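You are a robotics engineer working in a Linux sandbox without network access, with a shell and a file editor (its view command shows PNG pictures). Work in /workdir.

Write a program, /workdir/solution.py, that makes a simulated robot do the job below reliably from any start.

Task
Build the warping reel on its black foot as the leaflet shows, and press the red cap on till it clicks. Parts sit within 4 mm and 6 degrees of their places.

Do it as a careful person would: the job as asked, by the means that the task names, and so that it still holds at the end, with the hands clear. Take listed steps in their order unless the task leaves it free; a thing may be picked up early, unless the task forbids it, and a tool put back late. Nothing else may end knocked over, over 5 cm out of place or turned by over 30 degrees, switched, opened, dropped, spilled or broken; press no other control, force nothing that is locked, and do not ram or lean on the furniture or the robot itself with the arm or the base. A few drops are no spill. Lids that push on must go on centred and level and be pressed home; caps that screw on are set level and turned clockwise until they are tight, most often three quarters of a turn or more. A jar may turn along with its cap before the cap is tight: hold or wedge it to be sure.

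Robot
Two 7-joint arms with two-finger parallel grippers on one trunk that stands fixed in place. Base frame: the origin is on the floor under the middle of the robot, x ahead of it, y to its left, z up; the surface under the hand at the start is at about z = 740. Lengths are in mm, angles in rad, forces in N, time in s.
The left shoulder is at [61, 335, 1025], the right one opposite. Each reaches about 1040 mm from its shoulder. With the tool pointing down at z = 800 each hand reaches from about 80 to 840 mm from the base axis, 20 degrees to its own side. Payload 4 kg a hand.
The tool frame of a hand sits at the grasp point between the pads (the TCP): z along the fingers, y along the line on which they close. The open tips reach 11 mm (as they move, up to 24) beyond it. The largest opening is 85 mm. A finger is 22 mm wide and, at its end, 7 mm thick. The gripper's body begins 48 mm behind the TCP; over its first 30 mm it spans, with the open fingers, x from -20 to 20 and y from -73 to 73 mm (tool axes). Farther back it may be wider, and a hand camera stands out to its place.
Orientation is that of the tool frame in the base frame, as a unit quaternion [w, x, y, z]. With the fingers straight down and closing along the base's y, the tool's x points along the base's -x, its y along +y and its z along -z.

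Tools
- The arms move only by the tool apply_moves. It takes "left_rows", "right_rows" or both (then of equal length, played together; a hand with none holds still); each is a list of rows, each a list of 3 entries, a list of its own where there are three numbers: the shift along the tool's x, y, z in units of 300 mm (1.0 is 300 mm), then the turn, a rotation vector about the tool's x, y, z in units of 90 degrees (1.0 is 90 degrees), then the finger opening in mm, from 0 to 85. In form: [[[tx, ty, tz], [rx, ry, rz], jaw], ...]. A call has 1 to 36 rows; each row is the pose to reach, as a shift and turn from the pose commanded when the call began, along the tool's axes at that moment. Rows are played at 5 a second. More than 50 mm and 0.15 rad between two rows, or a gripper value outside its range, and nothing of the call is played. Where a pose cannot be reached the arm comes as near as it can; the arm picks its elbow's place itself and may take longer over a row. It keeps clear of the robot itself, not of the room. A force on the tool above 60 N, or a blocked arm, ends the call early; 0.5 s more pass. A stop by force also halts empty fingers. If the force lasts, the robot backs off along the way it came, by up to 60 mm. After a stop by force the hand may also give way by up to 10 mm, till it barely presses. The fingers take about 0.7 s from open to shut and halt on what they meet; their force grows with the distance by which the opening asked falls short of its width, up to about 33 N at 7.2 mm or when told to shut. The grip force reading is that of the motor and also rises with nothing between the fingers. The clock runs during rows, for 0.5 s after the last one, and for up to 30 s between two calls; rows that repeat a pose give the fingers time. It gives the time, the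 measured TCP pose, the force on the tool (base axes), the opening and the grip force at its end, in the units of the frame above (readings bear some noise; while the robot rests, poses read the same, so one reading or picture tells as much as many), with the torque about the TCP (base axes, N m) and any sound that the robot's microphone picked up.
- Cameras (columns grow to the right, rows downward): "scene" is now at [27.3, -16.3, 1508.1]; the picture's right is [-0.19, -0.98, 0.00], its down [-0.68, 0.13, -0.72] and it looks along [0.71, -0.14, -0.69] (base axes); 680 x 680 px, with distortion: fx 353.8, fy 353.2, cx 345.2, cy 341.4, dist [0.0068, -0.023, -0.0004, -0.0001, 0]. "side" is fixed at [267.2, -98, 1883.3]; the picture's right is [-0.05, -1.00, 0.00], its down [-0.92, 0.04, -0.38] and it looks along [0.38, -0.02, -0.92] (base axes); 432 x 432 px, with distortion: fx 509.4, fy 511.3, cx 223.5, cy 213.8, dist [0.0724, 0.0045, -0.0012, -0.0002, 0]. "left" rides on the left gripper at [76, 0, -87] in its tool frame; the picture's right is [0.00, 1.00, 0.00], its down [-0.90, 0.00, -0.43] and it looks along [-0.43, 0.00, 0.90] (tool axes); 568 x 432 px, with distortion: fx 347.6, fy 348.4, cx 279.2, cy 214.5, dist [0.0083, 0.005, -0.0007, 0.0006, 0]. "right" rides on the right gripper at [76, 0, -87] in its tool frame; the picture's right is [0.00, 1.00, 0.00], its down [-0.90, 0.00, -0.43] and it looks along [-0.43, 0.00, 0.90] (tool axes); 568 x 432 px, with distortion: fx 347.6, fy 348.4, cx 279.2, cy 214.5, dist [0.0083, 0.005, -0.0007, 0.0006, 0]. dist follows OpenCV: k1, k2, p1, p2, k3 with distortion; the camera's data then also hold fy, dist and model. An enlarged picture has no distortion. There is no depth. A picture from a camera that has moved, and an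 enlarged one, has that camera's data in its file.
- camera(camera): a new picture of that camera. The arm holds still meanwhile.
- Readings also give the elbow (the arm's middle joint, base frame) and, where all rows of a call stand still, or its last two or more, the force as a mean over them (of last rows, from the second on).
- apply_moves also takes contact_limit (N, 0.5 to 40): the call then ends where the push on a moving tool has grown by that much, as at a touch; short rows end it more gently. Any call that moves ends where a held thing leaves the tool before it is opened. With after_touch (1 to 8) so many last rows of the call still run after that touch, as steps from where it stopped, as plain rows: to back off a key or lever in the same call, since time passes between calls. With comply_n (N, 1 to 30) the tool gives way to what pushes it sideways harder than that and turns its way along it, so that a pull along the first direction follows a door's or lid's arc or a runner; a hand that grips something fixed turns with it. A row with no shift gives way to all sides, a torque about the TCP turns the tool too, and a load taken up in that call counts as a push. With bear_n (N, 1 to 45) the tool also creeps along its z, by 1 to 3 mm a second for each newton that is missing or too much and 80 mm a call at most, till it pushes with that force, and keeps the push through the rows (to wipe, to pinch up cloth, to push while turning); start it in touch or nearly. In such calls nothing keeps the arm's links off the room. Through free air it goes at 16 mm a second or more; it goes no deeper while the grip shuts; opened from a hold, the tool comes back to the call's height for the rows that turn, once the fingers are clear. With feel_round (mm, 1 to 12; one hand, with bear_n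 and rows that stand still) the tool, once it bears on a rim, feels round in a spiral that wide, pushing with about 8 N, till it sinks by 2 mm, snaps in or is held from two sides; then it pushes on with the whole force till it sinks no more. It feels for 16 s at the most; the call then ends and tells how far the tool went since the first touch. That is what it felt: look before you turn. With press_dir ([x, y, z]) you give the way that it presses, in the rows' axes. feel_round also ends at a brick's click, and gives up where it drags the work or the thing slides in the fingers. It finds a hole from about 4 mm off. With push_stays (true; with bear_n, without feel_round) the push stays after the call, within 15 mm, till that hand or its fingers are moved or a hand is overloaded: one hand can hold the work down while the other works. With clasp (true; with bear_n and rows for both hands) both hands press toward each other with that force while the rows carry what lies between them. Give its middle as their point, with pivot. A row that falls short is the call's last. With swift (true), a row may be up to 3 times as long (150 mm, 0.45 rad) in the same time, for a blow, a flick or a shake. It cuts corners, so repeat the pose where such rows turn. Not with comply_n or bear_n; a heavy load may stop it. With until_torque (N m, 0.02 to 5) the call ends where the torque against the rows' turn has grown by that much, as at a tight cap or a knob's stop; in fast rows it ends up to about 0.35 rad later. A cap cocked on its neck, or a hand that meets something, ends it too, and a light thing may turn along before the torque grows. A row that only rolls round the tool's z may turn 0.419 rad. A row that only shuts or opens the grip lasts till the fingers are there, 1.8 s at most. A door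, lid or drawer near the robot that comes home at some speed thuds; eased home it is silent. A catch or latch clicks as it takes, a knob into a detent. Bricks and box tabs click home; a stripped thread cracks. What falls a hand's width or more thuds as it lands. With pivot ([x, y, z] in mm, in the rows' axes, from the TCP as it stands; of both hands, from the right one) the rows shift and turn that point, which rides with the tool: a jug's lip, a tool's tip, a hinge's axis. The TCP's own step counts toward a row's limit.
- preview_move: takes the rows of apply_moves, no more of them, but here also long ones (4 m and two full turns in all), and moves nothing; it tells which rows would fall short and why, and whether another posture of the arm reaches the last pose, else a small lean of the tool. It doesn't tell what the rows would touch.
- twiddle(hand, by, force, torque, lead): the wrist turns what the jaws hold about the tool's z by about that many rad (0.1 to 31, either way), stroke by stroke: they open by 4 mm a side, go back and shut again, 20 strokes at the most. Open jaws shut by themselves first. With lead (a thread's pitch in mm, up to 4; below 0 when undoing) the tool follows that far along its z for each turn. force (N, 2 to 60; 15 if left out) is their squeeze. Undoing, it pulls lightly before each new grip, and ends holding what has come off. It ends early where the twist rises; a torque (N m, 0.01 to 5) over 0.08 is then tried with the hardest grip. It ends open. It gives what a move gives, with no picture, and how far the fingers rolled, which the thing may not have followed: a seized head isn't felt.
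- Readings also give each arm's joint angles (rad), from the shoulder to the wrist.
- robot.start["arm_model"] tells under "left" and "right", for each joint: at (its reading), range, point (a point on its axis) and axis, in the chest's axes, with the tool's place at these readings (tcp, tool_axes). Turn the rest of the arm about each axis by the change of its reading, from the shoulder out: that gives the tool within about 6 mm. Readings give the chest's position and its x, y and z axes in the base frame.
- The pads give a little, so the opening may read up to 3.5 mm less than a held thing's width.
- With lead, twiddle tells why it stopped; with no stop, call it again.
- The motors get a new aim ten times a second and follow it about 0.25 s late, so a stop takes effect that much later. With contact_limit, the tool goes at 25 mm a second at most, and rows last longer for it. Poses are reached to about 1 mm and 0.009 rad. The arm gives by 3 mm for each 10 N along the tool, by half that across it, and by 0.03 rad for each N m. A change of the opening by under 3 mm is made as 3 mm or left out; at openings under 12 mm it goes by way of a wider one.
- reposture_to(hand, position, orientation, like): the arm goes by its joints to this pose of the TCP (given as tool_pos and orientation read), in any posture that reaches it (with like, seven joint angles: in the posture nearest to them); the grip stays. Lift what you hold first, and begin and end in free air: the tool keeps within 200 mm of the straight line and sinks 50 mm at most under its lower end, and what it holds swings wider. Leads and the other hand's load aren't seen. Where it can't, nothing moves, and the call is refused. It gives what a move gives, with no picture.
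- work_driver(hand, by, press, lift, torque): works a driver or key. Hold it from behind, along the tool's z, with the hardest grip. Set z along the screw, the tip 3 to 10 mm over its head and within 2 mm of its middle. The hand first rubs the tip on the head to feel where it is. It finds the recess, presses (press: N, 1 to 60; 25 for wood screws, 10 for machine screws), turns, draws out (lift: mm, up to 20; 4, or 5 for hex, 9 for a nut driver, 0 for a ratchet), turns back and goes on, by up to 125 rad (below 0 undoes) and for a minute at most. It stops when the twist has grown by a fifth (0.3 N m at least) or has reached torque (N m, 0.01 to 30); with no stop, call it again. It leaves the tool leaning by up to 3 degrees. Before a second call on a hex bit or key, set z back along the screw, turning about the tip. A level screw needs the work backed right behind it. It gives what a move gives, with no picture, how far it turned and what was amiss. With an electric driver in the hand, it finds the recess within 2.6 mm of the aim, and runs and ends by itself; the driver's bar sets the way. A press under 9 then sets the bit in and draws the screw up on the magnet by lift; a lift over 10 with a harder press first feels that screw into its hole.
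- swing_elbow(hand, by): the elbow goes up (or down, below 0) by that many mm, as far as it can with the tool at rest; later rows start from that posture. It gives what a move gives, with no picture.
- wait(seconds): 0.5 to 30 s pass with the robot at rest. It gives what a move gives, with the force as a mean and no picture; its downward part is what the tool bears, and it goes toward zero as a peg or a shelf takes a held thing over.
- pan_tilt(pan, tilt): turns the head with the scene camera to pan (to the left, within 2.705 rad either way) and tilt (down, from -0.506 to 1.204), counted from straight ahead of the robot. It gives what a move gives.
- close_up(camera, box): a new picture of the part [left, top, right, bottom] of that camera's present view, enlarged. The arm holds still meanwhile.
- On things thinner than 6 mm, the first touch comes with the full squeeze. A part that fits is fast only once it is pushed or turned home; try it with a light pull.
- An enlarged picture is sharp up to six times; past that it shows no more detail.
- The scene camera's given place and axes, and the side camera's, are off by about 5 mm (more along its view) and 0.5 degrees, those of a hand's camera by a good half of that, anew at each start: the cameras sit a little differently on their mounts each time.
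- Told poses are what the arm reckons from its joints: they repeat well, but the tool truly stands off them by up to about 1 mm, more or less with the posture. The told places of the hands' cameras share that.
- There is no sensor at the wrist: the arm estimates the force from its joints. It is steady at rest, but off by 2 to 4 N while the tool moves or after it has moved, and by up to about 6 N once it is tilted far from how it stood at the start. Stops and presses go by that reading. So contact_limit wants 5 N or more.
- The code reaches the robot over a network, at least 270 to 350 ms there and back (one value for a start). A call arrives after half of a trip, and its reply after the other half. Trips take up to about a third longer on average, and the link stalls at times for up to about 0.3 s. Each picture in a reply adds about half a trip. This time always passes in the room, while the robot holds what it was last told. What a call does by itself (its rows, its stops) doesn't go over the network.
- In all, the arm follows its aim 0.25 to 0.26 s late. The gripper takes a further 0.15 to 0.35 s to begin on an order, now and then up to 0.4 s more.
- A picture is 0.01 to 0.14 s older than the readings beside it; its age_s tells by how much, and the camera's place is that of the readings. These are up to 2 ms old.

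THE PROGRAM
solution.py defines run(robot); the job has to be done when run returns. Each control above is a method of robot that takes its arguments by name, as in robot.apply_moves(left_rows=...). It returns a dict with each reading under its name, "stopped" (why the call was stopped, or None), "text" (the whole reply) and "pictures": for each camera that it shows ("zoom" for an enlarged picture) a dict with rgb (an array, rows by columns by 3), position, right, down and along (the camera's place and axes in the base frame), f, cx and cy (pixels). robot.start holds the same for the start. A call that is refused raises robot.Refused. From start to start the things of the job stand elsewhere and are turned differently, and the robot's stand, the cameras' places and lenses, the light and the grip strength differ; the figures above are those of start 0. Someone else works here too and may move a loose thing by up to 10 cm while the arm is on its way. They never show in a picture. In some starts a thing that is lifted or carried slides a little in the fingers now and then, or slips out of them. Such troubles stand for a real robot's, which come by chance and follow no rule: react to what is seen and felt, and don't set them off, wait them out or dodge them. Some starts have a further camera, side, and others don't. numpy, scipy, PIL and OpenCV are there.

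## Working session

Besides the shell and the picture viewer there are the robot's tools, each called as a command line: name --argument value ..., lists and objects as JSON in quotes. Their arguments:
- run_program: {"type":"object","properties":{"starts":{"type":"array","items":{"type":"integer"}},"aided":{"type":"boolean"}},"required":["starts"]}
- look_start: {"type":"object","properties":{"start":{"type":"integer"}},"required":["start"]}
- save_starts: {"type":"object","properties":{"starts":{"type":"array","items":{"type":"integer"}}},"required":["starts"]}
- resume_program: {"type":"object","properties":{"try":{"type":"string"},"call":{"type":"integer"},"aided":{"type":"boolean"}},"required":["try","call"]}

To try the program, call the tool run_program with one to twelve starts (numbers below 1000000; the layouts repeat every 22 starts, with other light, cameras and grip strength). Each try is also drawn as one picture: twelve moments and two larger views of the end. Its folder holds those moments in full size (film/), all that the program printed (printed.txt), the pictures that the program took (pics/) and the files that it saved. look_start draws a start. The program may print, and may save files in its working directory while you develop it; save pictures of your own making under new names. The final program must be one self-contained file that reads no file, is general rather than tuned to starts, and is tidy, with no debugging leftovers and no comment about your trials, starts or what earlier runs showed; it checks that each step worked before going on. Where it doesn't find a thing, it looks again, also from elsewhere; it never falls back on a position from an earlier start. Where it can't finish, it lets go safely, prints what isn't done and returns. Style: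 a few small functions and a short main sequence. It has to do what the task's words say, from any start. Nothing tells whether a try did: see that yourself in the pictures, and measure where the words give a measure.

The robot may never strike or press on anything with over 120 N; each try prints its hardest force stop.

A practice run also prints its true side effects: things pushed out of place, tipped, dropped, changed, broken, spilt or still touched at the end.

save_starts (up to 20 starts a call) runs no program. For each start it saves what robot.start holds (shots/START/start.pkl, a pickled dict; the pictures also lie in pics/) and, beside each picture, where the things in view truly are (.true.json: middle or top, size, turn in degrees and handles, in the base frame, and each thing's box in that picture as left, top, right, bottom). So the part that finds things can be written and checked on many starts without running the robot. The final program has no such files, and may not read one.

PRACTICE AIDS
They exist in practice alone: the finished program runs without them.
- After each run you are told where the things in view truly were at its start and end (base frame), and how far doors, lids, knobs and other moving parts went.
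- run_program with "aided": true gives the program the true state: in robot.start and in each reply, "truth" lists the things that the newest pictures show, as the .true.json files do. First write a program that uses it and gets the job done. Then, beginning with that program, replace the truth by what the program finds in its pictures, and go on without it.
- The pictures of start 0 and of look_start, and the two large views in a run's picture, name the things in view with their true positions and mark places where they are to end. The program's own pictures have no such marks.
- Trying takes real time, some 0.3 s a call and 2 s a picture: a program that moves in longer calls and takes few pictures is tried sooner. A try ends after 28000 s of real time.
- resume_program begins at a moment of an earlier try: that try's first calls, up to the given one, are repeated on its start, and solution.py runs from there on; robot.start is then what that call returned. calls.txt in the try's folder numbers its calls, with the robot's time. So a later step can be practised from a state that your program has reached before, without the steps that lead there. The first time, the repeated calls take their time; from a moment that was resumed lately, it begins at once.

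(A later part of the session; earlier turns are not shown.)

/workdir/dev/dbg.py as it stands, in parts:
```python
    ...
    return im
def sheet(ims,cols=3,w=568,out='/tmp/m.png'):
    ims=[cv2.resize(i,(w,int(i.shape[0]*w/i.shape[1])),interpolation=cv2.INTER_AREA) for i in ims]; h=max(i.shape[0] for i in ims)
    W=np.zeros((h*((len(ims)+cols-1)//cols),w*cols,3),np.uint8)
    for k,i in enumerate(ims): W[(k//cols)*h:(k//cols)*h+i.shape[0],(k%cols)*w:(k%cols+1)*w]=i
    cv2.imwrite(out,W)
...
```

```bash
cd /workdir; cat runs/039_start271/printed.txt | cut -c1-200 | tail -n +301 | grep -v "cross arm \[65[0-9]\.\|scan 1\|CPU\|cap \[75\|  rack \[" | head -150; ls runs/039_start271 runs/039_start271/film; ls runs/039_start271/pics | wc -l
```

```text
[820s #351]       stave [682.0, -134.5, 757.6] yaw 4.7 lean [81.1, 4.1] False 0.54
[849s #357]    fit inspect rack [649.9, -207.6, 740.0] yaw -0.1 lean [-0.0, -0.0] True 0.76
[849s #357]    seated? stave [729.3, 72.3, 851.6] yaw 0.6 lean [5.6, -13.6] 0.37 1.0
[849s #357] scan 2 stave sure
[877s #362]    fit inspect rack [651.0, -210.9, 740.0] yaw 0.0 lean [-0.0, 0.0] True 0.84
[877s #362]    seated? stave [721.9, 85.5, 852.0] yaw 0.0 lean [0.0, 0.0] 0.0 0.0
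[877s #362] scan 2 stave sure
[903s #367]    fit inspect rack [650.6, -207.3, 740.0] yaw -0.0 lean [-0.0, 0.0] True 0.78
[903s #367]    seated? stave [721.9, 85.5, 852.0] yaw 0.0 lean [0.0, 0.0] 0.0 0.0
[903s #367] scan 2 stave sure
[921s #371]    fit inspect rack [650.7, -207.7, 740.0] yaw 0.1 lean [-0.0, 0.0] True 0.77
[921s #371]    seated? stave [721.9, 85.5, 852.0] yaw 0.0 lean [0.0, 0.0] 0.0 0.0
[921s #371] scan 2 stave sure
[942s #377]    fit inspect rack [650.7, -207.7, 740.0] yaw 0.1 lean [-0.0, 0.0] False 0.0
[942s #377]    seated? stave [721.9, 85.5, 852.0] yaw 0.0 lean [0.0, 0.0] 0.0 0.0
[942s #377] scan 2 stave sure
[962s #381]    fit inspect rack [650.7, -207.7, 740.0] yaw 0.1 lean [-0.0, 0.0] False 0.0
[962s #381]    seated? stave [721.9, 85.5, 852.0] yaw 0.0 lean [0.0, 0.0] 0.0 0.0
[962s #381] scan 2 stave sure
[983s #385]    fit inspect rack [650.7, -207.7, 740.0] yaw 0.1 lean [-0.0, 0.0] False 0.0
[983s #385]    seated? stave [721.9, 85.5, 852.0] yaw 0.0 lean [0.0, 0.0] 0.0 0.0
[983s #385] scan 2 stave sure
[983s #385]       stave [667.0, 373.2, 794.5] yaw -93.7 lean [3.1, 85.6] DOWN False 0.62
[1001s #389]    fit inspect rack [650.7, -207.7, 740.0] yaw 0.1 lean [-0.0, 0.0] False 0.0
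[1001s #389]    seated? stave [735.4, 71.5, 851.2] yaw 0.5 lean [11.5, -7.8] 0.39 1.0
[1001s #389] scan 2 stave sure
[1023s #393]    fit inspect rack [650.7, -207.7, 740.0] yaw 0.1 lean [-0.0, 0.0] False 0.0
[1023s #393]    seated? stave [721.9, 85.5, 852.0] yaw 0.0 lean [0.0, 0.0] 0.0 0.0
[1023s #393] scan 2 stave sure
[1023s #393] TROUBLE there is no stave that can be taken
there is no stave that can be taken
[1042s #396]    fit follow_foot foot [619.2, 30.5, 740.0] yaw 0.0 lean [-0.0, 0.0] True 0.58
[1042s #396]    seated? stave [704.8, 85.2, 849.0] yaw -0.5 lean [-13.4, -3.5] 0.55 0.87
[1042s #396]       stave [704.8, 85.2, 849.0] yaw -0.5 lean [-13.4, -3.5] False 0.55
[1054s #400]    fit inspect rack [651.1, -210.3, 740.0] yaw -0.1 lean [-0.0, 0.0] True 0.78
[1054s #400]    seated? stave [733.6, 73.8, 850.4] yaw 0.6 lean [9.8, -8.8] 0.39 0.99
[1054s #400] scan 2 stave sure
[1070s #402]    fit follow_foot foot [619.6, 30.6, 740.0] yaw 0.0 lean [-0.0, 0.0] True 0.58
[1070s #402]    seated? stave [705.4, 85.1, 848.7] yaw -0.5 lean [-13.6, -3.3] 0.55 0.87
[1070s #402]       stave [705.4, 85.1, 848.7] yaw -0.5 lean [-13.6, -3.3] False 0.55
[1082s #406]    fit inspect rack [651.2, -208.0, 740.0] yaw 0.0 lean [-0.0, 0.0] True 0.83
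[1082s #406]    seated? stave [731.3, 82.7, 852.3] yaw 0.3 lean [10.9, -3.3] 0.44 0.9
[1082s #406] scan 2 stave sure
[1106s #411]    fit inspect rack [650.0, -207.0, 740.0] yaw -0.1 lean [-0.0, 0.0] True 0.8
[1106s #411]    seated? stave [720.0, 89.3, 852.0] yaw 0.0 lean [0.0, 0.0] 0.0 0.0
[1106s #411] scan 2 stave sure
[1126s #415]    fit inspect rack [649.9, -207.8, 740.0] yaw -0.1 lean [-0.0, 0.0] True 0.84
[1126s #415]    seated? stave [720.0, 89.3, 852.0] yaw 0.0 lean [0.0, 0.0] 0.0 0.0
[1126s #415] scan 2 stave sure
[1153s #420]    fit inspect rack [651.1, -210.1, 740.0] yaw 0.1 lean [-0.0, 0.0] True 0.7
[1153s #420]    seated? stave [723.3, 85.1, 851.9] yaw -0.0 lean [0.8, 1.5] 0.15 0.23
[1153s #420] scan 2 stave sure
[1172s #424]    fit inspect rack [650.8, -210.7, 740.0] yaw 0.0 lean [-0.0, -0.0] True 0.79
[1172s #424]    seated? stave [720.0, 89.3, 852.0] yaw 0.0 lean [0.0, 0.0] 0.0 0.0
[1172s #424] scan 2 stave sure
[1202s #430]    fit inspect rack [652.5, -207.8, 740.0] yaw -0.0 lean [-0.0, -0.0] True 0.53
[1202s #430]    seated? stave [720.0, 89.3, 852.0] yaw 0.0 lean [0.0, 0.0] 0.0 0.0
[1202s #430] scan 2 stave sure
[1211s #434]    fit inspect rack [650.9, -207.7, 740.0] yaw -0.0 lean [-0.0, -0.0] True 0.85
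[1211s #434]    seated? stave [720.0, 89.3, 852.0] yaw 0.0 lean [0.0, 0.0] 0.0 0.0
[1211s #434] scan 2 stave sure
[1233s #440]    fit inspect rack [650.9, -207.7, 740.0] yaw -0.0 lean [-0.0, -0.0] False 0.0
[1233s #440]    seated? stave [720.0, 89.3, 852.0] yaw 0.0 lean [0.0, 0.0] 0.0 0.0
[1233s #440] scan 2 stave sure
[1254s #444]    fit inspect rack [650.9, -207.7, 740.0] yaw -0.0 lean [-0.0, -0.0] False 0.0
[1254s #444]    seated? stave [720.0, 89.3, 852.0] yaw 0.0 lean [0.0, 0.0] 0.0 0.0
[1254s #444] scan 2 stave sure
[1276s #448]    fit inspect rack [650.9, -207.7, 740.0] yaw -0.0 lean [-0.0, -0.0] False 0.0
[1276s #448]    seated? stave [720.0, 89.3, 852.0] yaw 0.0 lean [0.0, 0.0] 0.0 0.0
[1276s #448] scan 2 stave sure
[1295s #452]    fit inspect rack [650.9, -207.7, 740.0] yaw -0.0 lean [-0.0, -0.0] False 0.0
[1295s #452]    seated? stave [720.0, 89.3, 852.0] yaw 0.0 lean [0.0, 0.0] 0.0 0.0
[1295s #452] scan 2 stave sure
[1295s #452] TROUBLE there is no stave that can be taken
there is no stave that can be taken
[1314s #455]    fit follow_foot foot [616.0, 30.3, 740.0] yaw 0.0 lean [-0.0, 0.0] True 0.55
[1314s #455]    seated? stave [728.8, 52.3, 850.6] yaw -0.0 lean [-1.6, -0.4] 0.46 1.0
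[1327s #459]    fit inspect rack [651.1, -209.6, 740.0] yaw 0.0 lean [0.0, 0.0] True 0.79
[1327s #459]    seated? stave [734.2, 45.6, 852.5] yaw 0.0 lean [0.1, 0.1] 0.71 1.0
[1327s #459] scan 2 stave sure
[1333s #461]    fit follow_foot foot [617.2, 30.4, 740.0] yaw 0.0 lean [-0.0, 0.0] True 0.57
[1333s #462]    fit follow_foot foot [619.8, 30.6, 740.0] yaw 0.0 lean [0.0, -0.0] True 0.63
[1333s #462]    upright? True 1 [599. 144.] 0.75 lean [-0.7 -0. ] 0.74 glint False
[1333s #462]    upright? True 1 [507.  12.] 0.8 lean [-0.5  0.2] 0.8 glint False
[1333s #462]    upright? True 1 [640. -83.] 0.74 lean [-0.6  0.3] 0.74 glint False
[1333s #462]    upright? True 1 [735.  49.] 0.63 lean [-2.2  0. ] 0.63 glint False
[1347s #466]    fit inspect rack [652.9, -205.9, 740.0] yaw 0.7 lean [0.0, -0.0] False 0.0
[1347s #466] scan 2 cross arm sure
[1347s #466]       cross arm [661.5, 418.4, 754.9] yaw -3.5 lean [0.0, 1.1] DOWN True 0.87
[1370s #477] took left 25.9 at [605.6, 365.3, 818.9] head -3 tilt 35 [-0.232, 0.646, -0.129, 2.1, 0.288, -0.201, -0.093]
[1378s #478]    travel left [1.42, 0.68] 2 1.42 now 0.81 [-0.375, 0.93, -1.122, 1.265, 0.36, 0.981, 0.883]
[1378s #480]    fit follow_foot foot [620.1, 27.8, 740.0] yaw 0.0 lean [-0.0, -0.0] True 0.77
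[1378s #480]    fit measure_seat x [620.1, 27.9, 740.0] yaw -0.0 lean [-0.0, -0.0] True 0.68
[1378s #480] seat [620.1  27.9 921. ] at [640.3, 87.7, 983.7] head -79 tilt 35 [-0.375, 0.93, -1.122, 1.265, 0.36, 0.981, 0.883]
[1387s #486] over: off [-0.3  0.3 38.4]
[1392s #487] lowered: True off [ 0.1 -0.4  0.7] [0.0, 2.0, 4.9]
[1396s #490]    seated? cross arm [620.3, 27.5, 919.7] yaw -79.9 lean [0.1, -0.5] 0.83 1.0
[1406s #493]    fit follow_foot foot [620.0, 30.6, 740.0] yaw -0.0 lean [-0.0, -0.0] True 0.6
[1406s #493]    upright? True 1 [599. 144.] 0.78 lean [-3.8 -1. ] 0.63 glint [1.07]
[1406s #493]    upright? True 1 [507.  12.] 0.79 lean [-0.5  0.2] 0.79 glint False
[1406s #493]    upright? True 1 [640. -83.] 0.78 lean [-1.2  0.3] 0.78 glint [1.07]
[1406s #493]    upright? True 1 [735.  50.] 0.64 lean [-2.3 -0.2] 0.64 glint False
[1406s #493] TAKE cross arm [661.5, 418.4, 754.9] yaw -3.5 lean [0.0, 1.1] DOWN at [608.6, 421.3, 773.1] head -3 tilt 35
[1412s #495]    fit take cross arm [661.4, 418.5, 755.2] yaw -3.5 lean [-0.0, 1.1] DOWN True 0.9
[1428s #505] took left 25.9 at [607.9, 420.7, 818.4] head -3 tilt 35 [-0.504, 0.689, -0.344, 2.065, -0.155, -0.175, 0.522]
[1438s #507]    travel left [1.38, 1.33] 2 1.38 now 1.43 [1.134, 0.579, 0.487, 1.524, 0.34, 0.737, -1.145]
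[1438s #509] held cross arm [624.1, -0.2, 962.5] yaw 9.1 lean [-0.6, 0.2] DOWN moved [ 0.6  0.2 -0.8] [-0.1  0.7 -0.1] 0.89
[1438s #509]    fit follow_foot foot [620.6, 28.7, 740.0] yaw 0.0 lean [0.0, 0.0] True 0.77
[1438s #509]    fit measure_seat x [620.7, 29.0, 740.0] yaw -0.0 lean [0.0, 0.0] True 0.69
[1438s #509] seat [620.7  29.  921. ] at [570.8, -9.0, 981.1] head 9 tilt 35 [1.134, 0.579, 0.487, 1.524, 0.34, 0.737, -1.145]
[1444s #512] over: off [-0.  -0.1 37.9]
[1454s #514]    PRESS {'contact_limit': 16} [567.2  20.5 952.1] [567.5  20.9 952.7] [-1.6, 1.2, -0.2] None
[1462s #515]    PRESS {'contact_limit': 16} [567.2  20.5 943.5] [566.9  20.  944.1] [-1.6, 1.8, 1.0] None
[1463s #516] lowered: True off [0.1 0.1 0.2] [-1.9, 1.0, 3.6]
[1467s #519]    seated? cross arm [621.2, 28.7, 921.5] yaw 8.9 lean [0.2, -0.3] DOWN 0.85 1.0
[1476s #522]    fit follow_foot foot [620.3, 31.0, 740.0] yaw -0.0 lean [0.0, -0.0] True 0.59
[1476s #522]    upright? True 1 [599. 145.] 0.78 lean [-4. -1.] 0.62 glint [1.04]
[1476s #522]    upright? True 1 [507.  12.] 0.85 lean [-3.5  0. ] 0.81 glint [1.11]
[1476s #522]    upright? True 1 [641. -83.] 0.77 lean [-2.3  0.5] 0.8 glint [1.09]
[1476s #522]    upright? True 1 [735.  51.] 0.0 lean [ 5.6 -0.8] 0.18 glint [1.08]
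[1487s #526]    fit inspect rack [649.8, -208.0, 740.0] yaw 0.5 lean [-0.0, -0.0] True 0.71
[1487s #526] scan 2 cap sure
[1487s #526]       cap [745.7, -129.5, 756.3] yaw 0.1 lean [-0.8, -0.6] True 0.74
[1487s #526] TAKE cap [745.7, -129.5, 756.3] yaw 0.1 lean [-0.8, -0.6] at [741.8, -134.9, 774.8] head 55 tilt 21
[1493s #528]    fit take cap [745.3, -129.5, 756.2] yaw 0.1 lean [-0.2, -0.2] True 0.73
[1504s #534] took right 21.8 at [742.0, -134.9, 820.2] head 55 tilt 20 [0.108, 0.998, -0.141, 1.052, -0.169, 0.855, 0.887]
[1511s #535]    travel right [1.13, 1.19] 2 1.19 now 1.61 [0.546, 0.593, 0.017, 1.293, -0.089, 0.915, 0.215]
[1511s #537] held cap [602.1, 17.1, 965.1] yaw -14.7 lean [-0.7, -0.3] moved [-0.7  0.8 -0.2] [ 0.3 -0.6  0. ] 0.66
[1511s #537]    fit follow_foot foot [618.9, 30.8, 740.0] yaw -0.0 lean [0.0, -0.0] True 0.79
[1511s #537]    fit measure_seat x [618.9, 30.8, 740.0] yaw -0.0 lean [-0.0, -0.0] True 0.86
[1511s #537] seat [618.9  30.8 941. ] at [598.2, 12.4, 984.1] head 40 tilt 20 [0.546, 0.593, 0.017, 1.293, -0.089, 0.915, 0.215]
[1521s #543] over: off [-0.2 -0.1 17.6]
[1523s #544] lowered: True off [0.2 0.3 1.6] [-2.0, -0.8, 4.5]
[1523s #545]    SOUND 'heard' snap ['heard: snap']
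[1525s #545]    PRESS {'bear_n': 14} [615.2  26.2 958.6] [614.9  26.1 960.8] [-6.5, -2.8, 13.5] None
[1527s #546]    PRESS {'bear_n': 2} [614.9  26.1 960.8] [615.   26.1 960.8] [-1.8, 0.6, 1.8] None
[1539s #550] END wall 2492 cpu 411
runs/039_start271:
calls.txt
film
film.png
ov_007_scan.jpg
ov_028_scan.jpg
ov_032_scan.jpg
ov_034_take.jpg
ov_045_seat.jpg
ov_058_seated.jpg
ov_065_scan.jpg
ov_067_take.jpg
ov_076_seat.jpg
ov_090_seated.jpg
ov_092_take.jpg
ov_109_scan.jpg
ov_113_scan.jpg
ov_115_take.jpg
ov_123_seat.jpg
ov_139_seated.jpg
ov_145_scan.jpg
ov_147_take.jpg
ov_155_seat.jpg
ov_165_seated.jpg
ov_167_take.jpg
ov_176_seat.jpg
ov_186_seated.jpg
ov_188_take.jpg
ov_201_seat.jpg
ov_211_seated.jpg
ov_213_take.jpg
ov_221_seat.jpg
ov_230_seated.jpg
ov_232_scan.jpg
ov_236_scan.jpg
ov_238_take.jpg
ov_247_seat.jpg
ov_260_seat.jpg
ov_270_seated.jpg
ov_272_upright.jpg
ov_276_scan.jpg
ov_276_upright.jpg
ov_278_take.jpg
ov_286_seat.jpg
ov_296_seated.jpg
ov_298_upright.jpg
ov_302_scan.jpg
ov_302_upright.jpg
ov_304_take.jpg
ov_318_seat.jpg
ov_329_seated.jpg
ov_331_scan.jpg
ov_335_scan.jpg
ov_337_scan.jpg
ov_341_scan.jpg
ov_345_scan.jpg
ov_351_scan.jpg
ov_357_scan.jpg
ov_362_scan.jpg
ov_367_scan.jpg
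ov_371_scan.jpg
ov_377_scan.jpg
ov_381_scan.jpg
ov_385_scan.jpg
ov_389_scan.jpg
ov_393_scan.jpg
ov_396_scan.jpg
ov_400_scan.jpg
ov_402_scan.jpg
ov_406_scan.jpg
ov_411_scan.jpg
ov_415_scan.jpg
ov_420_scan.jpg
ov_424_scan.jpg
ov_430_scan.jpg
ov_434_scan.jpg
ov_440_scan.jpg
ov_444_scan.jpg
ov_448_scan.jpg
ov_452_scan.jpg
ov_455_scan.jpg
ov_459_scan.jpg
ov_461_scan.jpg
ov_466_scan.jpg
ov_468_take.jpg
ov_480_seat.jpg
ov_490_seated.jpg
ov_495_take.jpg
ov_509_seat.jpg
ov_519_seated.jpg
ov_526_scan.jpg
ov_528_take.jpg
ov_537_seat.jpg
pics
printed.txt
solution.py
st_007_scan_ARM.pkl
st_007_scan_CAP.pkl
st_007_scan_RING.pkl
st_007_scan_STAVE.pkl
st_028_scan_ARM.pkl
st_028_scan_CAP.pkl
st_028_scan_RING.pkl
st_028_scan_STAVE.pkl
st_032_scan_RING.pkl
st_034_take.pkl
st_045_held.pkl
st_058_seated.pkl
st_065_scan_ARM.pkl
st_067_take.pkl
st_076_held.pkl
st_090_seated.pkl
st_092_take.pkl
st_109_scan_ARM.pkl
st_109_scan_CAP.pkl
st_109_scan_RING.pkl
st_109_scan_STAVE.pkl
st_113_scan_ARM.pkl
st_115_take.pkl
st_123_held.pkl
st_139_seated.pkl
st_145_scan_STAVE.pkl
st_147_take.pkl
st_155_held.pkl
st_165_seated.pkl
st_167_take.pkl
st_176_held.pkl
st_186_seated.pkl
st_188_take.pkl
st_201_held.pkl
st_211_seated.pkl
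st_213_take.pkl
st_221_held.pkl
st_230_seated.pkl
st_232_scan_ARM.pkl
st_232_scan_CAP.pkl
st_232_scan_RING.pkl
st_232_scan_STAVE.pkl
st_236_scan_STAVE.pkl
st_238_take.pkl
st_247_held.pkl
st_260_held.pkl
st_270_seated.pkl
st_272_upright.pkl
st_276_scan_STAVE.pkl
st_276_upright.pkl
st_278_take.pkl
st_286_held.pkl
st_296_seated.pkl
st_298_upright.pkl
st_302_scan_STAVE.pkl
st_302_upright.pkl
st_304_take.pkl
st_318_held.pkl
st_329_seated.pkl
st_331_scan_ARM.pkl
st_331_scan_CAP.pkl
st_331_scan_RING.pkl
st_331_scan_STAVE.pkl
st_335_scan_STAVE.pkl
st_337_scan_ARM.pkl
st_337_scan_CAP.pkl
st_337_scan_RING.pkl
st_337_scan_STAVE.pkl
st_341_scan_STAVE.pkl
st_345_scan_STAVE.pkl
st_351_scan_STAVE.pkl
st_357_scan_STAVE.pkl
st_362_scan_STAVE.pkl
st_367_scan_STAVE.pkl
st_371_scan_STAVE.pkl
st_377_scan_STAVE.pkl
st_381_scan_STAVE.pkl
st_385_scan_STAVE.pkl
st_389_scan_STAVE.pkl
st_393_scan_STAVE.pkl
st_396_scan_ARM.pkl
st_396_scan_CAP.pkl
st_396_scan_RING.pkl
st_396_scan_STAVE.pkl
st_400_scan_STAVE.pkl
st_402_scan_ARM.pkl
st_402_scan_CAP.pkl
st_402_scan_RING.pkl
st_402_scan_STAVE.pkl
st_406_scan_STAVE.pkl
st_411_scan_STAVE.pkl
st_415_scan_STAVE.pkl
st_420_scan_STAVE.pkl
st_424_scan_STAVE.pkl
st_430_scan_STAVE.pkl
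st_434_scan_STAVE.pkl
st_440_scan_STAVE.pkl
st_444_scan_STAVE.pkl
st_448_scan_STAVE.pkl
st_452_scan_STAVE.pkl
st_455_scan_ARM.pkl
st_455_scan_CAP.pkl
st_455_scan_RING.pkl
st_455_scan_STAVE.pkl
st_459_scan_STAVE.pkl
st_461_scan_ARM.pkl
st_461_scan_CAP.pkl
st_461_scan_RING.pkl
st_461_scan_STAVE.pkl
st_462_upright.pkl
st_466_scan_ARM.pkl
st_468_take.pkl
st_480_held.pkl
st_490_seated.pkl
st_493_upright.pkl
st_495_take.pkl
st_509_held.pkl
st_519_seated.pkl
st_522_upright.pkl
st_526_scan_CAP.pkl
st_528_take.pkl
st_537_held.pkl

runs/039_start271/film:
00_0s.png
01_55s.png
02_96s.png
03_172s.png
04_255s.png
05_355s.png
06_491s.png
07_675s.png
08_959s.png
09_1145s.png
10_1344s.png
11_1539s.png
304
```

```bash
cd /workdir; cat dev/p6_bench.py dev/p7_job.py
```

```text
# ---------------------------------------------------------------- the work bench

ORDER = (RING, ARM, ARM, STAVE, STAVE, STAVE, STAVE, ARM, ARM, CAP)


class Bench:
    """What is known of the things on the table, and the looks that keep it up to date."""

    def __init__(self, robot):
        self.robot, readings = robot, dict(robot.start)
        self.left, self.right = self.hands = Hand(robot, "left", readings), Hand(robot, "right", readings)
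        self.head_picture = self.overview = self.table = self.foot = self.leaflet = self.rack = None
        self.head_correction = np.eye(4)
        self.built, self.loose, self.balked = [], [], []
        self.begun = self.looks = 0

    def parts(self, shape):
        return [part for part in self.built if part.shape is shape]

    def fixed(self):
        return [thing for thing in (self.foot, self.leaflet, self.rack, *self.built) if thing]

    def things(self, but=None):
        return [thing for thing in self.fixed() + self.loose if thing is not but]

    def lacking(self):
        """The shapes of the parts that the reel still lacks, in their order."""
        return [shape for k, shape in enumerate(ORDER) if ORDER[:k].count(shape) >= len(self.parts(shape))]

    def next_shape(self):
        return next(iter(self.lacking()), None)

    def missing(self, shape):
        """How many parts of this shape are neither on the reel nor known to lie somewhere."""
        return ORDER.count(shape) - sum(part.shape is shape for part in self.built + self.loose)

    def strike_off(self, part):
        """Notes that a part is no longer where it was; from now on the next seat is in doubt."""
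        (self.built if part in self.built else self.loose).remove(part)
        self.begun, self.looks = len(self.built) + 1, 0

    def in_doubt(self):
        """Whether the next part has been taken already, so that it may have got onto its seat."""
        return self.begun > len(self.built)

    def hands_for(self, point):
        return sorted(self.hands, key=lambda hand: norm(point - hand.shoulder))

    def on_axle(self, part):
        """Whether a part is well down the axle, where it would jam if it were simply pulled up."""
        return (part.shape in (RING, ARM) and norm((part.at - self.foot.at)[:2]) < 8
                and part.at[2] < TABLE_Z + UPPER_CROSS - 10)

    def covering(self):
        """The topmost arm, if the next part is a stave and an upper arm lies over its seat."""
        if self.next_shape() is STAVE and is_covered(Thing(STAVE, self.seat().pose), self.built):
            return self.parts(ARM)[-1]
        return None

    def bring_in(self, hand):
        """Gets the other hand out of this one's way."""
        for other in self.hands:
            if other is not hand:
                other.park(self.things())

    def get_ready(self):
        """Gets a first overview, and sets all three cameras right by the foot."""
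        self.find_fixtures()
        self.survey()
        for hand in self.hands:
            self.calibrate(hand)
        measured = self.foot.at.copy()
        self.survey()
        offset, eye = frame(measured - self.foot.at), View(self.head_picture).pose
        if norm(offset[:3, 3]) > 30:
            raise Trouble("the foot is not where it was")
        self.head_correction = inv(eye) @ offset @ eye @ self.head_correction
        self.table = carry(offset, self.table)
        move_all(self.things(), offset)

    def find_fixtures(self):
        """Finds the table, the foot and the leaflet with the head's camera."""
        for hand in self.hands:
            if self.foot is None:
                hand.move(frame(hand.rest[:3, 3], hand.aim[:3, :3]))
                hand.straighten()
            hand.park(self.things())
        for pan, tilt in ((0, 0.85), (0.15, 0.7), (-0.15, 0.95)):
            self.left.note(self.robot.pan_tilt(pan=pan, tilt=tilt))
            self.head_picture = self.robot.camera(camera="scene")["pictures"]["scene"]
            view = View(self.head_picture, self.head_correction)
            self.table, self.foot = table_outline(view), find_foot(view)
            self.leaflet = self.foot and find_leaflet(view.keep_to(self.table), self.foot)
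            if self.leaflet:
                return
        raise Trouble("the foot and the leaflet are not in sight")

    def calibrate(self, hand):
        """Works out how the hand's camera sits on its mount, from looks at the foot."""
        self.bring_in(hand)
        marks, sights = np.array([(0, 0, 12), (0, 0, AXLE_TOP - 8)]), []
        for swing, tilt, distance in ((0, 45, 300), (45, 58, 230), (0, 28, 290), (-45, 58, 230)):
            for pose in hand.viewpoints(self.foot.at + 80 * UP, self.things(), (distance, distance + 40), swing,
                                        tilts=(tilt, tilt + 10)):
                hand.travel(pose, self.things(), pause=1)
                view = hand.view()
                guesses = [Thing(FOOT, frame(place)) for place in foot_places(view, self.foot)]
                foot = best_of(guesses, [view], [], (5, 5, 5, 0, 0, 0), 12)[0]
                if fit([foot], [view], [], (5, 5, 5, 1, 1, 0)) > 0.5:
                    sights.append((view.pose, carry(inv(view.pose) @ foot.pose, marks)))
                    self.foot.pose = shift(*foot.at[:2], TABLE_Z)
        if len(sights) < 2:
            raise Trouble(f"the {hand.name} hand's camera doesn't see the foot")

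        def misses(values):
            correction, foot = shift(*values[:3]) @ turn(*values[3:6]), shift(*values[6:], TABLE_Z)
            errors = [(carry(inv(pose @ correction) @ foot, marks) - seen) / (0.5, 0.5, 0.8) for pose, seen in sights]
            return np.r_[np.ravel(errors), values[:6] / (2, 2, 3, 0.25, 0.25, 0.25)]

        values = least_squares(misses, np.r_[np.zeros(6), self.foot.at[:2]], loss="soft_l1").x
        if np.abs(misses(values)).max() > 7:
            raise Trouble("the foot has moved between two looks")
        hand.correction = hand.correction @ shift(*values[:3]) @ turn(*values[3:6])
        self.foot.pose = shift(*values[6:], TABLE_Z)

    def head_view(self, points):
        """A picture of some points from the head's camera, with both hands away; the reel's pose follows it."""
        for hand in self.hands:
            hand.park(self.things())
        part = zoom_box(self.head_picture, View(self.head_picture).pose, points)
        view = View(self.robot.close_up(camera="scene", box=part)["pictures"]["zoom"], self.head_correction)
        self.follow_foot(view, [])
        self.follow_arms([view], [], 180)
        return view.keep_to(self.table)

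    def hand_views(self, point, radius=None):
        """Two pictures of a place from a hand's camera, enlarged to a radius round it if one is given.

        Till a part has been taken, each further look comes from another side.
        """
        distances, sidestep = ((200, 250, 300, 350), 0.4) if radius else ((300, 350, 400), 0.25)
        swing, views = (0, 30, -30, 55, -55)[self.looks % 5], []
        self.looks += 1
        for hand in self.hands_for(point):
            for pose in [] if views else hand.viewpoints(point, self.things(), distances, swing, sidestep):
                self.bring_in(hand)
                hand.travel(pose, self.things())
                views.append(hand.view(radius and ball(point, radius)).keep_to(self.table))
        return views

    def survey(self):
        """Looks over the whole table."""
        self.overview = self.head_view(box((400, 880), self.foot.at[1] + np.array([-560, 620]), (TABLE_Z,)))
        self.scan([self.overview], ARM)
        self.rack = find_rack(self.overview, [thing for thing in self.things(but=self.rack)
                                              if thing.shape is not STAVE or thing in self.built]) or self.rack
        for shape in (RING, CAP, STAVE):
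            self.scan([self.overview], shape)

    def inspect(self, point, shape, close):
        """Looks at a place with a hand's camera, and notes the parts of this shape there."""
        radius = {RING: 75, CAP: 50}.get(shape) if close else None
        if views := self.hand_views(point, radius):
            if self.rack:
                refit(self.rack, views, self.things(but=self.rack), 8, (3, 3, 0, 0, 0, 1), 0.5)
            self.scan(views, shape, point if radius or shape in (ARM, STAVE) else None)

    def scan(self, views, shape, focus=None):
        """Replaces what is known of the loose parts of this shape by what the views show.

        Close views that are aimed at a focus make sure of the parts that are there, or that they show whole.
        """
        def aimed_at(pose):
            return focus is not None and norm((pose[:3, 3] - focus)[:2]) < 60

        def whole(part):
            return all(view.shows(carry(part.pose, shape.skin)).mean() > 0.7 for view in views)

        seated = []
        if self.in_doubt() and shape is self.next_shape() and shape is not CAP:
            seated = self.check_seat(views, aimed_at(self.seat().pose))
        known = [thing for thing in self.things() if thing in self.fixed() or thing.shape is not shape]
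        earlier = [old for old in self.loose if old.shape is shape]
        in_sight = [old for old in earlier if all(view.shows(ball(old.at, 12), known).any() for view in views)]
        wanted = ORDER.count(shape) - len(self.parts(shape))
        found = seated + (staves_in(self.rack, views, known + seated) if shape is STAVE and self.rack else [])
        if len(found) < wanted:
            spot = {ARM: spot_arms, RING: spot_ring, CAP: spot_cap, STAVE: spot_lying_staves}[shape]
            found += spot(views, known + found, in_sight)
        for part in found:
            part.sure = aimed_at(part.pose) or (focus is not None and whole(part) and part not in seated)
            part.score = likeness([part], views, known)
        found += [old for old in earlier if not (old in in_sight and whole(old))
                  and all(norm(new.at - old.at) > 22 for new in found + self.parts(shape))]
        found.sort(key=lambda part: -part.score)
        self.loose = [thing for thing in self.loose if thing.shape is not shape] + found[:wanted]

    def take_stock(self):
        """Looks afresh at everything, and from close by at a seat that a part may have got onto."""
        count = len(self.built)
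        self.survey()
        if self.in_doubt():
            self.inspect(self.seat().pose[:3, 3], self.next_shape(), True)
        if len(self.built) > count:
            self.survey()

    def check_seat(self, views, sure, seat=None):
        """Looks for the next part at its seat. If it surely sits right it counts to the reel, and else it is given."""
        shape, seat = self.next_shape(), self.seat().pose if seat is None else seat
        found = spot_on_seat(shape, seat, views, self.fixed())
        for part in found if sure else ():
            spin = turn_of(inv(seat) @ part.pose)[2] * (shape is ARM)
            if (abs(part.at[2] - seat[2, 3]) < 5 and angle_between(part.pose[:3, 2], seat[:3, 2]) < 4
                    and (abs(spin) < 20 or not self.parts(ARM))):
                self.built.append(Thing(shape, seat @ turn(z=spin)))
                return []
        return found

    def check_staves(self):
        """Looks whether all the staves still stand, from close by if in doubt. One that doesn't is loose again."""
        view = self.head_view(ball(self.foot.at + 100 * UP, 230))
        for stave in self.parts(STAVE):
            others = self.things(but=stave)
            if not is_upright(stave, [view], others, 0.5) and (views := self.hand_views(stave.at)):
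                if not is_upright(stave, views, others, 0.35):
                    self.strike_off(stave)
                    return self.scan(views, STAVE, stave.at)
        return None

    def follow_foot(self, view, others):
        """Brings the place of the reel up to date, unless the hand hides the foot."""
        reel = [self.foot, *self.built]
        hidden = view.shows(carry(self.foot.pose, FOOT_RIM), reel + others).mean() < 0.3
        if hidden and view.hand and self.next_shape() is STAVE:
            return None
        for place in foot_places(view, self.foot):
            foot, *built = (Thing(thing.shape, frame(place - self.foot.at) @ thing.pose) for thing in reel)
            if refit(foot, [view], others + built, 12, (3, 3, 0, 0, 0, 0), 0.42):
                return move_all(reel, frame((foot.at - self.foot.at) * (1, 1, 0)))
        raise Trouble("the foot is not where it was")

    def follow_arms(self, views, others, spin=25):
        """Brings the turn of each arm of the reel up to date."""
        arms, staves = self.parts(ARM), self.parts(STAVE)
        if arms:
            search(arms + staves, views[:1], others + [self.foot], 0, spin)
        for side in range(min(len(arms), 2)):
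            group = arms[side::2] + [stave for stave in staves if arms[side].gap([stave.at - 69 * UP]) < 0]
            rest = others + [part for part in (self.foot, *self.built) if part not in group]
            search(group, views, rest, 0, 3)
            fit(group, views, rest, (0, 0, 0, 0, 0, 1))

    def seat(self):
        """Where the next part belongs."""
        shape, arms = self.next_shape(), self.parts(ARM)
        count = len(arms)
        if shape is STAVE:
            holes = (carry(arm.pose, (x, 0, 0))[:2] for arm in arms for x in (HOLE_X, -HOLE_X))
            hole = next(hole for hole in holes if all(norm(hole - stave.at[:2]) > 30 for stave in self.parts(STAVE)))
            return Goal(shape, shift(*hole, TABLE_Z + LOWER_CROSS + 69), 25, True)
        level = {RING: BOSS_TOP + 4, CAP: CAP_LEVEL, ARM: LOWER_CROSS if count < 2 else UPPER_CROSS}[shape]
        pose = shift(*self.foot.at[:2], TABLE_Z + level)
        if shape is ARM:
            yaw = bearing(arms[max(count - 2, 0)].pose[:3, 0]) + 90 * (count == 1) if count else self.first_yaw()
            pose = pose @ turn(z=yaw) @ turn(x=180 * (count % 2))
        return Goal(shape, pose, TABLE_Z + AXLE_TOP + 8 - Thing(shape, pose).lowest(), True)

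    def first_yaw(self):
        """The turn for the lower cross that is clear of the leaflet and within the left hand's reach."""
        def cost(yaw):
            poses = [shift(*self.foot.at[:2], TABLE_Z + LOWER_CROSS) @ turn(z=yaw + side) for side in (0, 90)]
            room = min(Thing(ARM, pose).clearance([self.leaflet, *filter(None, [self.rack])]) for pose in poses)
            tools = [pose @ shift(-53, 0, 18) @ pointing(0, 42) for pose in poses]
            return (30 - room) / 3 + sum(min(awkwardness(self.left, tool, 176), 50) for tool in tools)

        return min(range(-110, 0, 5), key=cost)

    def resting_places(self, shape):
        """Where a part can be put down: in the rack, or on the bare table in ways that may lead to a better grip."""
        for hole in RACK_HOLES if shape is STAVE and self.rack else ():
            if Thing(STAVE, self.rack.pose @ shift(*hole)).clearance(self.things(but=self.rack)) > 15:
< truncated lines 282-327 >
...] + y, TABLE_Z]), shape, False)
                                   for y in (-250, 0, -500, 250, 500) for x in (780, 560)))
    while len(bench.built) == count:
        parts = [part for part in bench.loose if part.shape is shape and part not in hopeless]
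        part = min(parts, key=rank, default=None)
        if (part is None or all(rank(part)[:2])) and bench.missing(shape) and (look := next(looks, None)):
            look()
        elif part is None:
            raise Trouble(f"there is no {shape.name} that can be taken")
        elif not part.sure:
            in_rack = shape is STAVE and bench.rack and bench.rack.gap(part.corners()) < -5
            bench.inspect(carry(bench.rack.pose, (39, 0, 70)) if in_rack else part.at, shape, True)
            bench.loose = [other for other in bench.loose if other is not part]
        else:
            for steps in (1, 2, 3):
                if move := plan(bench, part, bench.seat(), steps, bench.things(but=part)):
                    return part, *move
            bench.balked.clear()
            if norm((part.at - seat.pose[:3, 3])[:2]) < 8:
                raise Trouble(f"a {shape.name} is stuck over its seat")
            hopeless.append(part)
    return None


def take(bench, hand, thing, tool):
    """Looks at the part once more from just over it, then grips and lifts it."""
    shape, others = thing.shape, bench.things(but=thing)
    bench.bring_in(hand)
    bench.balked.append(thing.pose @ tool)
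    hand.opening = width_across(shape, tool) + 13
    hover = HOVER + 33 * (thing.corners()[:, 2].max() > (thing.pose @ tool)[2, 3] + 15)
    onward = [thing.pose @ tool, hand.at_height(thing.pose @ tool, 220)]
    hand.travel(shift(z=hover) @ onward[0], bench.things(), onward)
    if hand.ease(onward) < GOOD_EASE:
        hand.unwind(bench.things())
        hand.travel(shift(z=hover) @ onward[0], bench.things(), onward)
    thing.sure = False
    if not refit(thing, [hand.view(thing.surroundings(16))], others, 5, (2, 2, 0.4, 0.5, 0.5, 2),
                 LEAST_SCORE[shape] - 0.07):
        raise Trouble(f"the {shape.name} is not where it was")
    target = thing.pose @ tool
    free = hand.move(shift(z=hover) @ target) and hand.feel((14 - hover) * UP, 10)
    if free:
        hand.settle(shift(z=14) @ target, 0.6)
        free = hand.feel(-14 * UP, 7, 12) or hand.pose[2, 3] < target[2, 3] + (5 if shape is ARM else 1.5)
    if not free:
        hand.move(shift(z=30) @ hand.aim)
        raise Trouble(f"something is in the way of the fingers at the {shape.name}")
    hand.set_fingers(0)
    if abs(hand.width - width_across(shape, tool) + 0.75) > 3.25:
        hand.set_fingers(width_across(shape, tool) + 13)
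        hand.move(shift(z=HOVER) @ hand.aim)
        raise Trouble(f"the fingers missed the {shape.name}")
    grip = inv(hand.pose) @ thing.pose
    hand.held, hand.grip = thing, shift(y=-carry(grip, nearest_on_axis(shape, tool))[1]) @ grip
    bench.strike_off(thing)
    bench.balked.clear()
    lift(bench, hand)


def nearest_on_axis(shape, tool):
    """The point of the part's long axis that lies between the pads."""
    return tool[:3, 3] * {ARM: (1, 0, 0), STAVE: (0, 0, 1)}.get(shape, (0, 0, 0))


def lift(bench, hand):
    """Lifts the part as far as nothing is over it, unless it is on the axle. A standing stave is drawn lengthwise."""
    part, things = hand.held, bench.things()
    if norm((part.at - bench.foot.at)[:2]) > 8:
        up = level_frame(part)[:3, 2] if part.shape is STAVE and abs(part.pose[2, 2]) > 0.9 else UP
        least = min(hand.clearance(hand.aim, things), 3) - 1.5
        way = next((z - 5 for z in range(10, 50, 5) if hand.clearance(frame(z * up) @ hand.aim, things) < least), 45)
        hand.move(frame(way * up) @ hand.aim, step=15)
    elif not bench.on_axle(part):
        hand.feel((TABLE_Z + AXLE_TOP + 10 - part.lowest()) * UP, 8)


def measure_held(hand, views, others=()):
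    """Finds how the part sits in the fingers, where it may have slid. An arm can't roll between the flat pads."""
    shape, pad = hand.held.shape, carry(hand.pose, (0, 0, 12))
    slips = [(0, 0), (-5, 0), (5, 0), (-11, 0), (11, 0), (0, 5), (-5, 5), (5, 5), (0, 11)]
    guesses = [Thing(shape, shift(z=-sunk) @ turn(*angle * hand.pose[:3, 1], about=pad) @ hand.held.pose)
               for angle, sunk in slips]
    slack = (2, 2, 2, 0 if shape is ARM else 3, 3, 2)
    best, score = best_of(guesses, views, others, slack, 6, axes=hand.held.pose[:3, :3])
    if score < 0.45:
        raise Trouble(f"the {shape.name} doesn't show in the fingers")
    hand.held.pose, hand.grip = best.pose, inv(hand.pose) @ best.pose


def let_go(hand):
    hand.held = None
    hand.set_fingers(round(hand.width) + 12)
    hand.move(hand.aim @ shift(z=-32), step=15)


def put_down(bench, hand, *goals):
    """Puts the held part down at a goal or the first place that the hand can get to, or leaves it on the axle.

    Where a part has slid up between the fingers, they may have to touch the table before it does.
    """
    part = hand.held
    if bench.on_axle(part):
        return let_go(hand)
    poses = (goal.best(hand, inv(hand.grip) @ shift(z=-slid), bench.things())[1]
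             for slid in (0, 10) for goal in chain(goals, bench.resting_places(part.shape)))
    pose = next((pose for pose in poses
                 if pose is not None and hand.has_way(shift(z=25) @ pose @ inv(hand.grip), bench.things())), None)
    if pose is None:
        raise Trouble(f"there is no place to put the {part.shape.name} down")
    hand.travel(shift(z=25) @ pose @ inv(hand.grip), bench.things(), [pose @ inv(hand.grip)], pause=2)
    with suppress(Trouble):
        measure_held(hand, [hand.view(part.surroundings(10))])
    hand.move(shift(z=22) @ pose @ inv(hand.grip))
    hand.settle(shift(z=22) @ pose @ inv(hand.grip), 0.6)
    hand.feel(-24 * UP, 6, 7)
    part.pose, part.sure = shift(*(part.at - pose[:3, 3])[:2]) @ pose, True
    bench.loose.append(part)
    let_go(hand)


# ---------------------------------------------------------------- putting a part on

def stand_by(bench, hand, over, mate):
    """A pose close to the one over the seat, and not yet tried, from which the camera sees what the part goes on."""
    around = mate + circle(11, 0, count=8)[:, :3]
    for way, swing in product((22, 30, 38, 46, 56, 68, 82), (180, 90, -90, 135, -135)):
        pose = aside(over, swing, way, 6)
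        if (not any(solid.hides(around, hand.camera_pose(pose)[:3, 3], 1).any() for solid in hand.solids(pose))
                and hand.reaches(pose) and hand.clearance(pose, bench.things()) > 6
                and all(span(tried, pose) > 20 for tried in bench.balked)):
            bench.balked.append(pose)
            return pose
    raise Trouble(f"there is no place from which to see the seat of the {hand.held.shape.name}")


def measure_seat(bench, hand, views, seat):
    """The seat as the views show it, from the hole or the axle's tip that the part goes on."""
    shape = hand.held.shape
    bench.follow_foot(views[0], [hand.held])
    bench.follow_arms(views, [hand.held])
    now = bench.seat().pose
    if shape is STAVE:
        outward = bearing(now[:3, 3] - bench.foot.at)
        mate, others = Thing(ARM_END, shift(*now[:2, 3], TABLE_Z + LOWER_CROSS) @ turn(z=outward)), []
    else:
        mate, others = Thing(AXLE_TIP, bench.foot.pose), bench.built
    if not refit(mate, views[1:], [hand.held, *others], 6, (1, 1, 2 if shape is STAVE else 0.3, 0, 0, 0), 0.35):
        raise Trouble(f"the seat of the {shape.name} doesn't show")
    spin = wrapped(bearing(now[:3, 0]) - bearing(seat[:3, 0]), 180) if shape is ARM and bench.parts(ARM) else 0
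    return frame((*mate.at[:2], now[2, 3]), (turn(z=spin) @ seat)[:3, :3])


def line_up(bench, hand, goal):
    """Brings the held part exactly over its seat, and gives the seat."""
    part, seat = hand.held, goal.best(hand, inv(hand.grip), bench.things())[1]
    if seat is None:
        raise Trouble(f"the {part.shape.name} can't be brought to its seat with this grip")
    mate = seat[:3, 3] - 60 * UP if part.shape is STAVE else bench.foot.at + (AXLE_TOP - 6) * UP
    over = shift(z=goal.rise) @ seat @ inv(hand.grip)
    hand.travel(stand_by(bench, hand, over, mate), bench.things(), [over, seat @ inv(hand.grip)], pause=2)
    views = [hand.view(), hand.view(np.vstack([ball(mate, 16), ball(part.at, 32 if part.shape is RING else 20)]))]
    measure_held(hand, views)
    seat = measure_seat(bench, hand, views, seat)
    bench.balked.clear()
    over = shift(z=goal.rise) @ seat @ inv(hand.grip)
    if not hand.move(shift(z=6) @ over, over):
        raise Trouble(f"the {part.shape.name} was held up over its seat")
    hand.settle(over)
    return seat


def line_up_on_axle(bench, hand):
    """Levels a held part that is on the axle already, raises it clear of its seat and turns it; gives the seat."""
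    part, views = hand.held, [hand.view(), hand.view(ball(hand.held.at, 32))]
    measure_held(hand, views, bench.fixed())
    bench.follow_arms(views, [part])
    seat = min(bench.seat().variants, key=partial(span, part.pose))
    level = frame((*seat[:2, 3], part.at[2]), seat[:3, :3]) @ turn(z=turn_of(inv(seat) @ part.pose)[2])
    rise = max(seat[2, 3] + 21 - part.at[2], 2)
    for pose in (level, shift(z=rise) @ level, frame(level[:3, 3] + rise * UP, seat[:3, :3])):
        if not hand.feel_to(pose @ inv(hand.grip), 9):
            raise Trouble(f"the {part.shape.name} is stuck on the axle")
    return seat


def lower_to(hand, seat, height, force, speed):
    """Lowers the held part to a height over its seat, feeling round for the hole where it catches on an edge."""
    meant = seat[:2, 3].copy()
    for catches in range(3):
        way = (seat[:3, 3] - hand.held.at) * (0.7, 0.7, 1) + height * UP
        if way[2] > -2.5 or hand.feel(way, force, speed):
            return True
        left = hand.held.at[2] - seat[2, 3]
        if left < 5.5 or catches == 2 or (hand.held.shape is ARM and 8 < left < 22):
            break
        if left > 8:
            hand.press(9, feel_round=2 + catches)
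            if norm(hand.held.at[:2] - meant) > 8:
                break
            seat[:2, 3] = hand.held.at[:2]
    return left < 5.5


def lower(hand, seat):
    """Lowers the held part onto its seat, wriggling an arm into the other's notch; tells whether it got there."""
    entered, notch_down = hand.held.at[2] - seat[2, 3] - 34, hand.held.shape is ARM and bool(seat[2, 2] < 0)
    stages = [(entered, 7, 10)] if entered > 21 else [(21, 7, 10)] * notch_down
    stages += [(height, 10, 25) for height in np.arange(21, entered, 50)[::-1]]
    if not all(lower_to(hand, seat, *stage) for stage in stages):
        return False
    for height in (13, 5) if notch_down else ():
        hand.wriggle(hand.held.at[2] - seat[2, 3] - height)
    return lower_to(hand, seat, -1.5, 7, 10)


def press_home(hand):
    """Presses the cap on till it clicks; where no click is heard, a light pull tells whether it is fast."""
    for force in (14, 22, 30):
        hand.press(force)
        if hand.heard & {"snap", "click"}:
            break
    hand.press(2)
    return bool(hand.heard & {"snap", "click"}) or not hand.feel(6 * UP, 6, 4)


def put_on(bench, hand):
    """Puts the held part on its seat, lets go, and checks that it is there: the cap by its click, the rest by sight."""
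    shape, count = hand.held.shape, len(bench.built)
    seat = line_up_on_axle(bench, hand) if bench.on_axle(hand.held) else line_up(bench, hand, bench.seat())
    over = hand.aim
    hand.heard.clear()
    if not (lower(hand, seat) and (shape is not CAP or press_home(hand))):
        if not bench.on_axle(hand.held):
            hand.feel((over[2, 3] - hand.aim[2, 3]) * UP, 8)
        raise Trouble(f"the {shape.name} doesn't go home")
    let_go(hand)
    if shape is CAP:
        bench.built.append(Thing(shape, seat))
    else:
        bench.loose += bench.check_seat([hand.view(Thing(shape, seat).surroundings(18))], True, seat)
    if len(bench.built) == count:
        raise Trouble(f"the {shape.name} doesn't sit right")


# ---------------------------------------------------------------- the job

def mend(bench):
    """Checks the staves before more goes over them, and takes off the arms over one that has to go in anew."""
    if STAVE not in bench.lacking():
        bench.check_staves()
    while arm := bench.covering():
        if not (move := plan(bench, arm, Goal(ARM, arm.pose, HOVER, True), 1, bench.things(but=arm))):
            raise Trouble("the upper cross can't be taken off again")
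        hand, tool, _ = move
        take(bench, hand, arm, tool)
        put_down(bench, hand)


def fetch(bench):
    """Takes the next part with a grip that suits its seat, and gives the hand; None if the part is on its seat."""
    for _ in range(4):
        if not (choice := choose(bench)):
            return None
        part, hand, tool, goal = choice
        take(bench, hand, part, tool)
        if goal.is_seat:
            return hand
        put_down(bench, hand, goal)
    raise Trouble(f"no good grip on the {bench.next_shape().name} was found")


def add_part(bench, failures):
    """Puts the next part on the reel. After a failure it looks round again, or takes the part afresh."""
    hand, count = next((hand for hand in bench.hands if hand.held), None), len(bench.built)
    if hand and (failures % 3 == 0 or hand.held.shape is not bench.next_shape()):
        put_down(bench, hand)
    if not (hand and hand.held):
        if failures:
            bench.take_stock()
        if len(bench.built) > count:
            return
        mend(bench)
        hand = fetch(bench)
    if hand:
        put_on(bench, hand)


def persist(robot, step, tries):
    """Does a step, telling it how often it has failed, till it works; tells whether it did."""
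    for failures in range(tries):
        try:
            step(failures)
            return True
        except (Trouble, robot.Refused) as trouble:
            print(trouble)
    return False


def stand_back(bench, hand, failures):
    """Lets go of what the hand still holds, on the table or else on what is under it, and clears the hand away."""
    if hand.held and not failures:
        put_down(bench, hand)
    if hand.held:
        hand.feel((TABLE_Z - hand.held.lowest()) * UP, 7)
        let_go(hand)
    if failures:
        hand.move(shift(z=30) @ hand.aim)
    hand.park(bench.things())


def run(robot):
    bench = Bench(robot)
    if persist(robot, lambda failures: bench.get_ready(), 3):
        for _ in range(2 * len(ORDER)):
            if not (bench.lacking() and persist(robot, partial(add_part, bench), 10)):
                break
    for hand in bench.hands:
        persist(robot, partial(stand_back, bench, hand), 3)
    if bench.lacking():
        print("Not done:", ", ".join(shape.name for shape in bench.lacking()))
```

```bash
cd /workdir; python3 - <<'E'
import cv2,numpy as np
d='runs/039_start271/'
names=['ov_221_seat','ov_230_seated','ov_238_take','ov_247_seat','ov_260_seat','ov_304_take','ov_318_seat','ov_329_seated','ov_335_scan']
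ims=[]
for n in names:
    im=cv2.imread(d+n+'.jpg'); s=min(640/im.shape[1],420/im.shape[0]); im=cv2.resize(im,None,fx=s,fy=s)
    c=np.zeros((430,640,3),np.uint8); c[:im.shape[0],:im.shape[1]]=im; cv2.putText(c,n,(5,20),0,0.6,(0,255,255),2); ims.append(c)
cv2.imwrite('/tmp/m.png',np.vstack([np.hstack(ims[i:i+3]) for i in (0,3,6)]))
E
sed -n 222,256p runs/039_start271/calls.txt | cut -c1-200
```

```text
222 533.4 s apply_moves
223 534.6 s apply_moves
224 535.9 s apply_moves
225 537.1 s apply_moves
226 538.3 s apply_moves
227 541.9 s apply_moves
228 543.7 s apply_moves
229 545.4 s apply_moves
230 545.7 s close_up
231 551.9 s apply_moves
232 552.3 s close_up
233 560.3 s apply_moves
234 560.6 s camera
235 562.7 s apply_moves
236 563.0 s camera
237 565.8 s apply_moves
238 566.2 s close_up
239 567.5 s apply_moves
240 570.9 s apply_moves
241 572.9 s apply_moves
242 574.8 s apply_moves
243 576.6 s apply_moves
244 577.9 s wait
245 579.6 s apply_moves
246 579.9 s camera
247 580.4 s close_up
248 583.0 s apply_moves
249 584.2 s apply_moves
250 585.5 s apply_moves
251 586.7 s apply_moves
252 587.9 s apply_moves
253 589.1 s apply_moves
254 592.5 s apply_moves
255 594.5 s apply_moves
256 596.5 s apply_moves
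```

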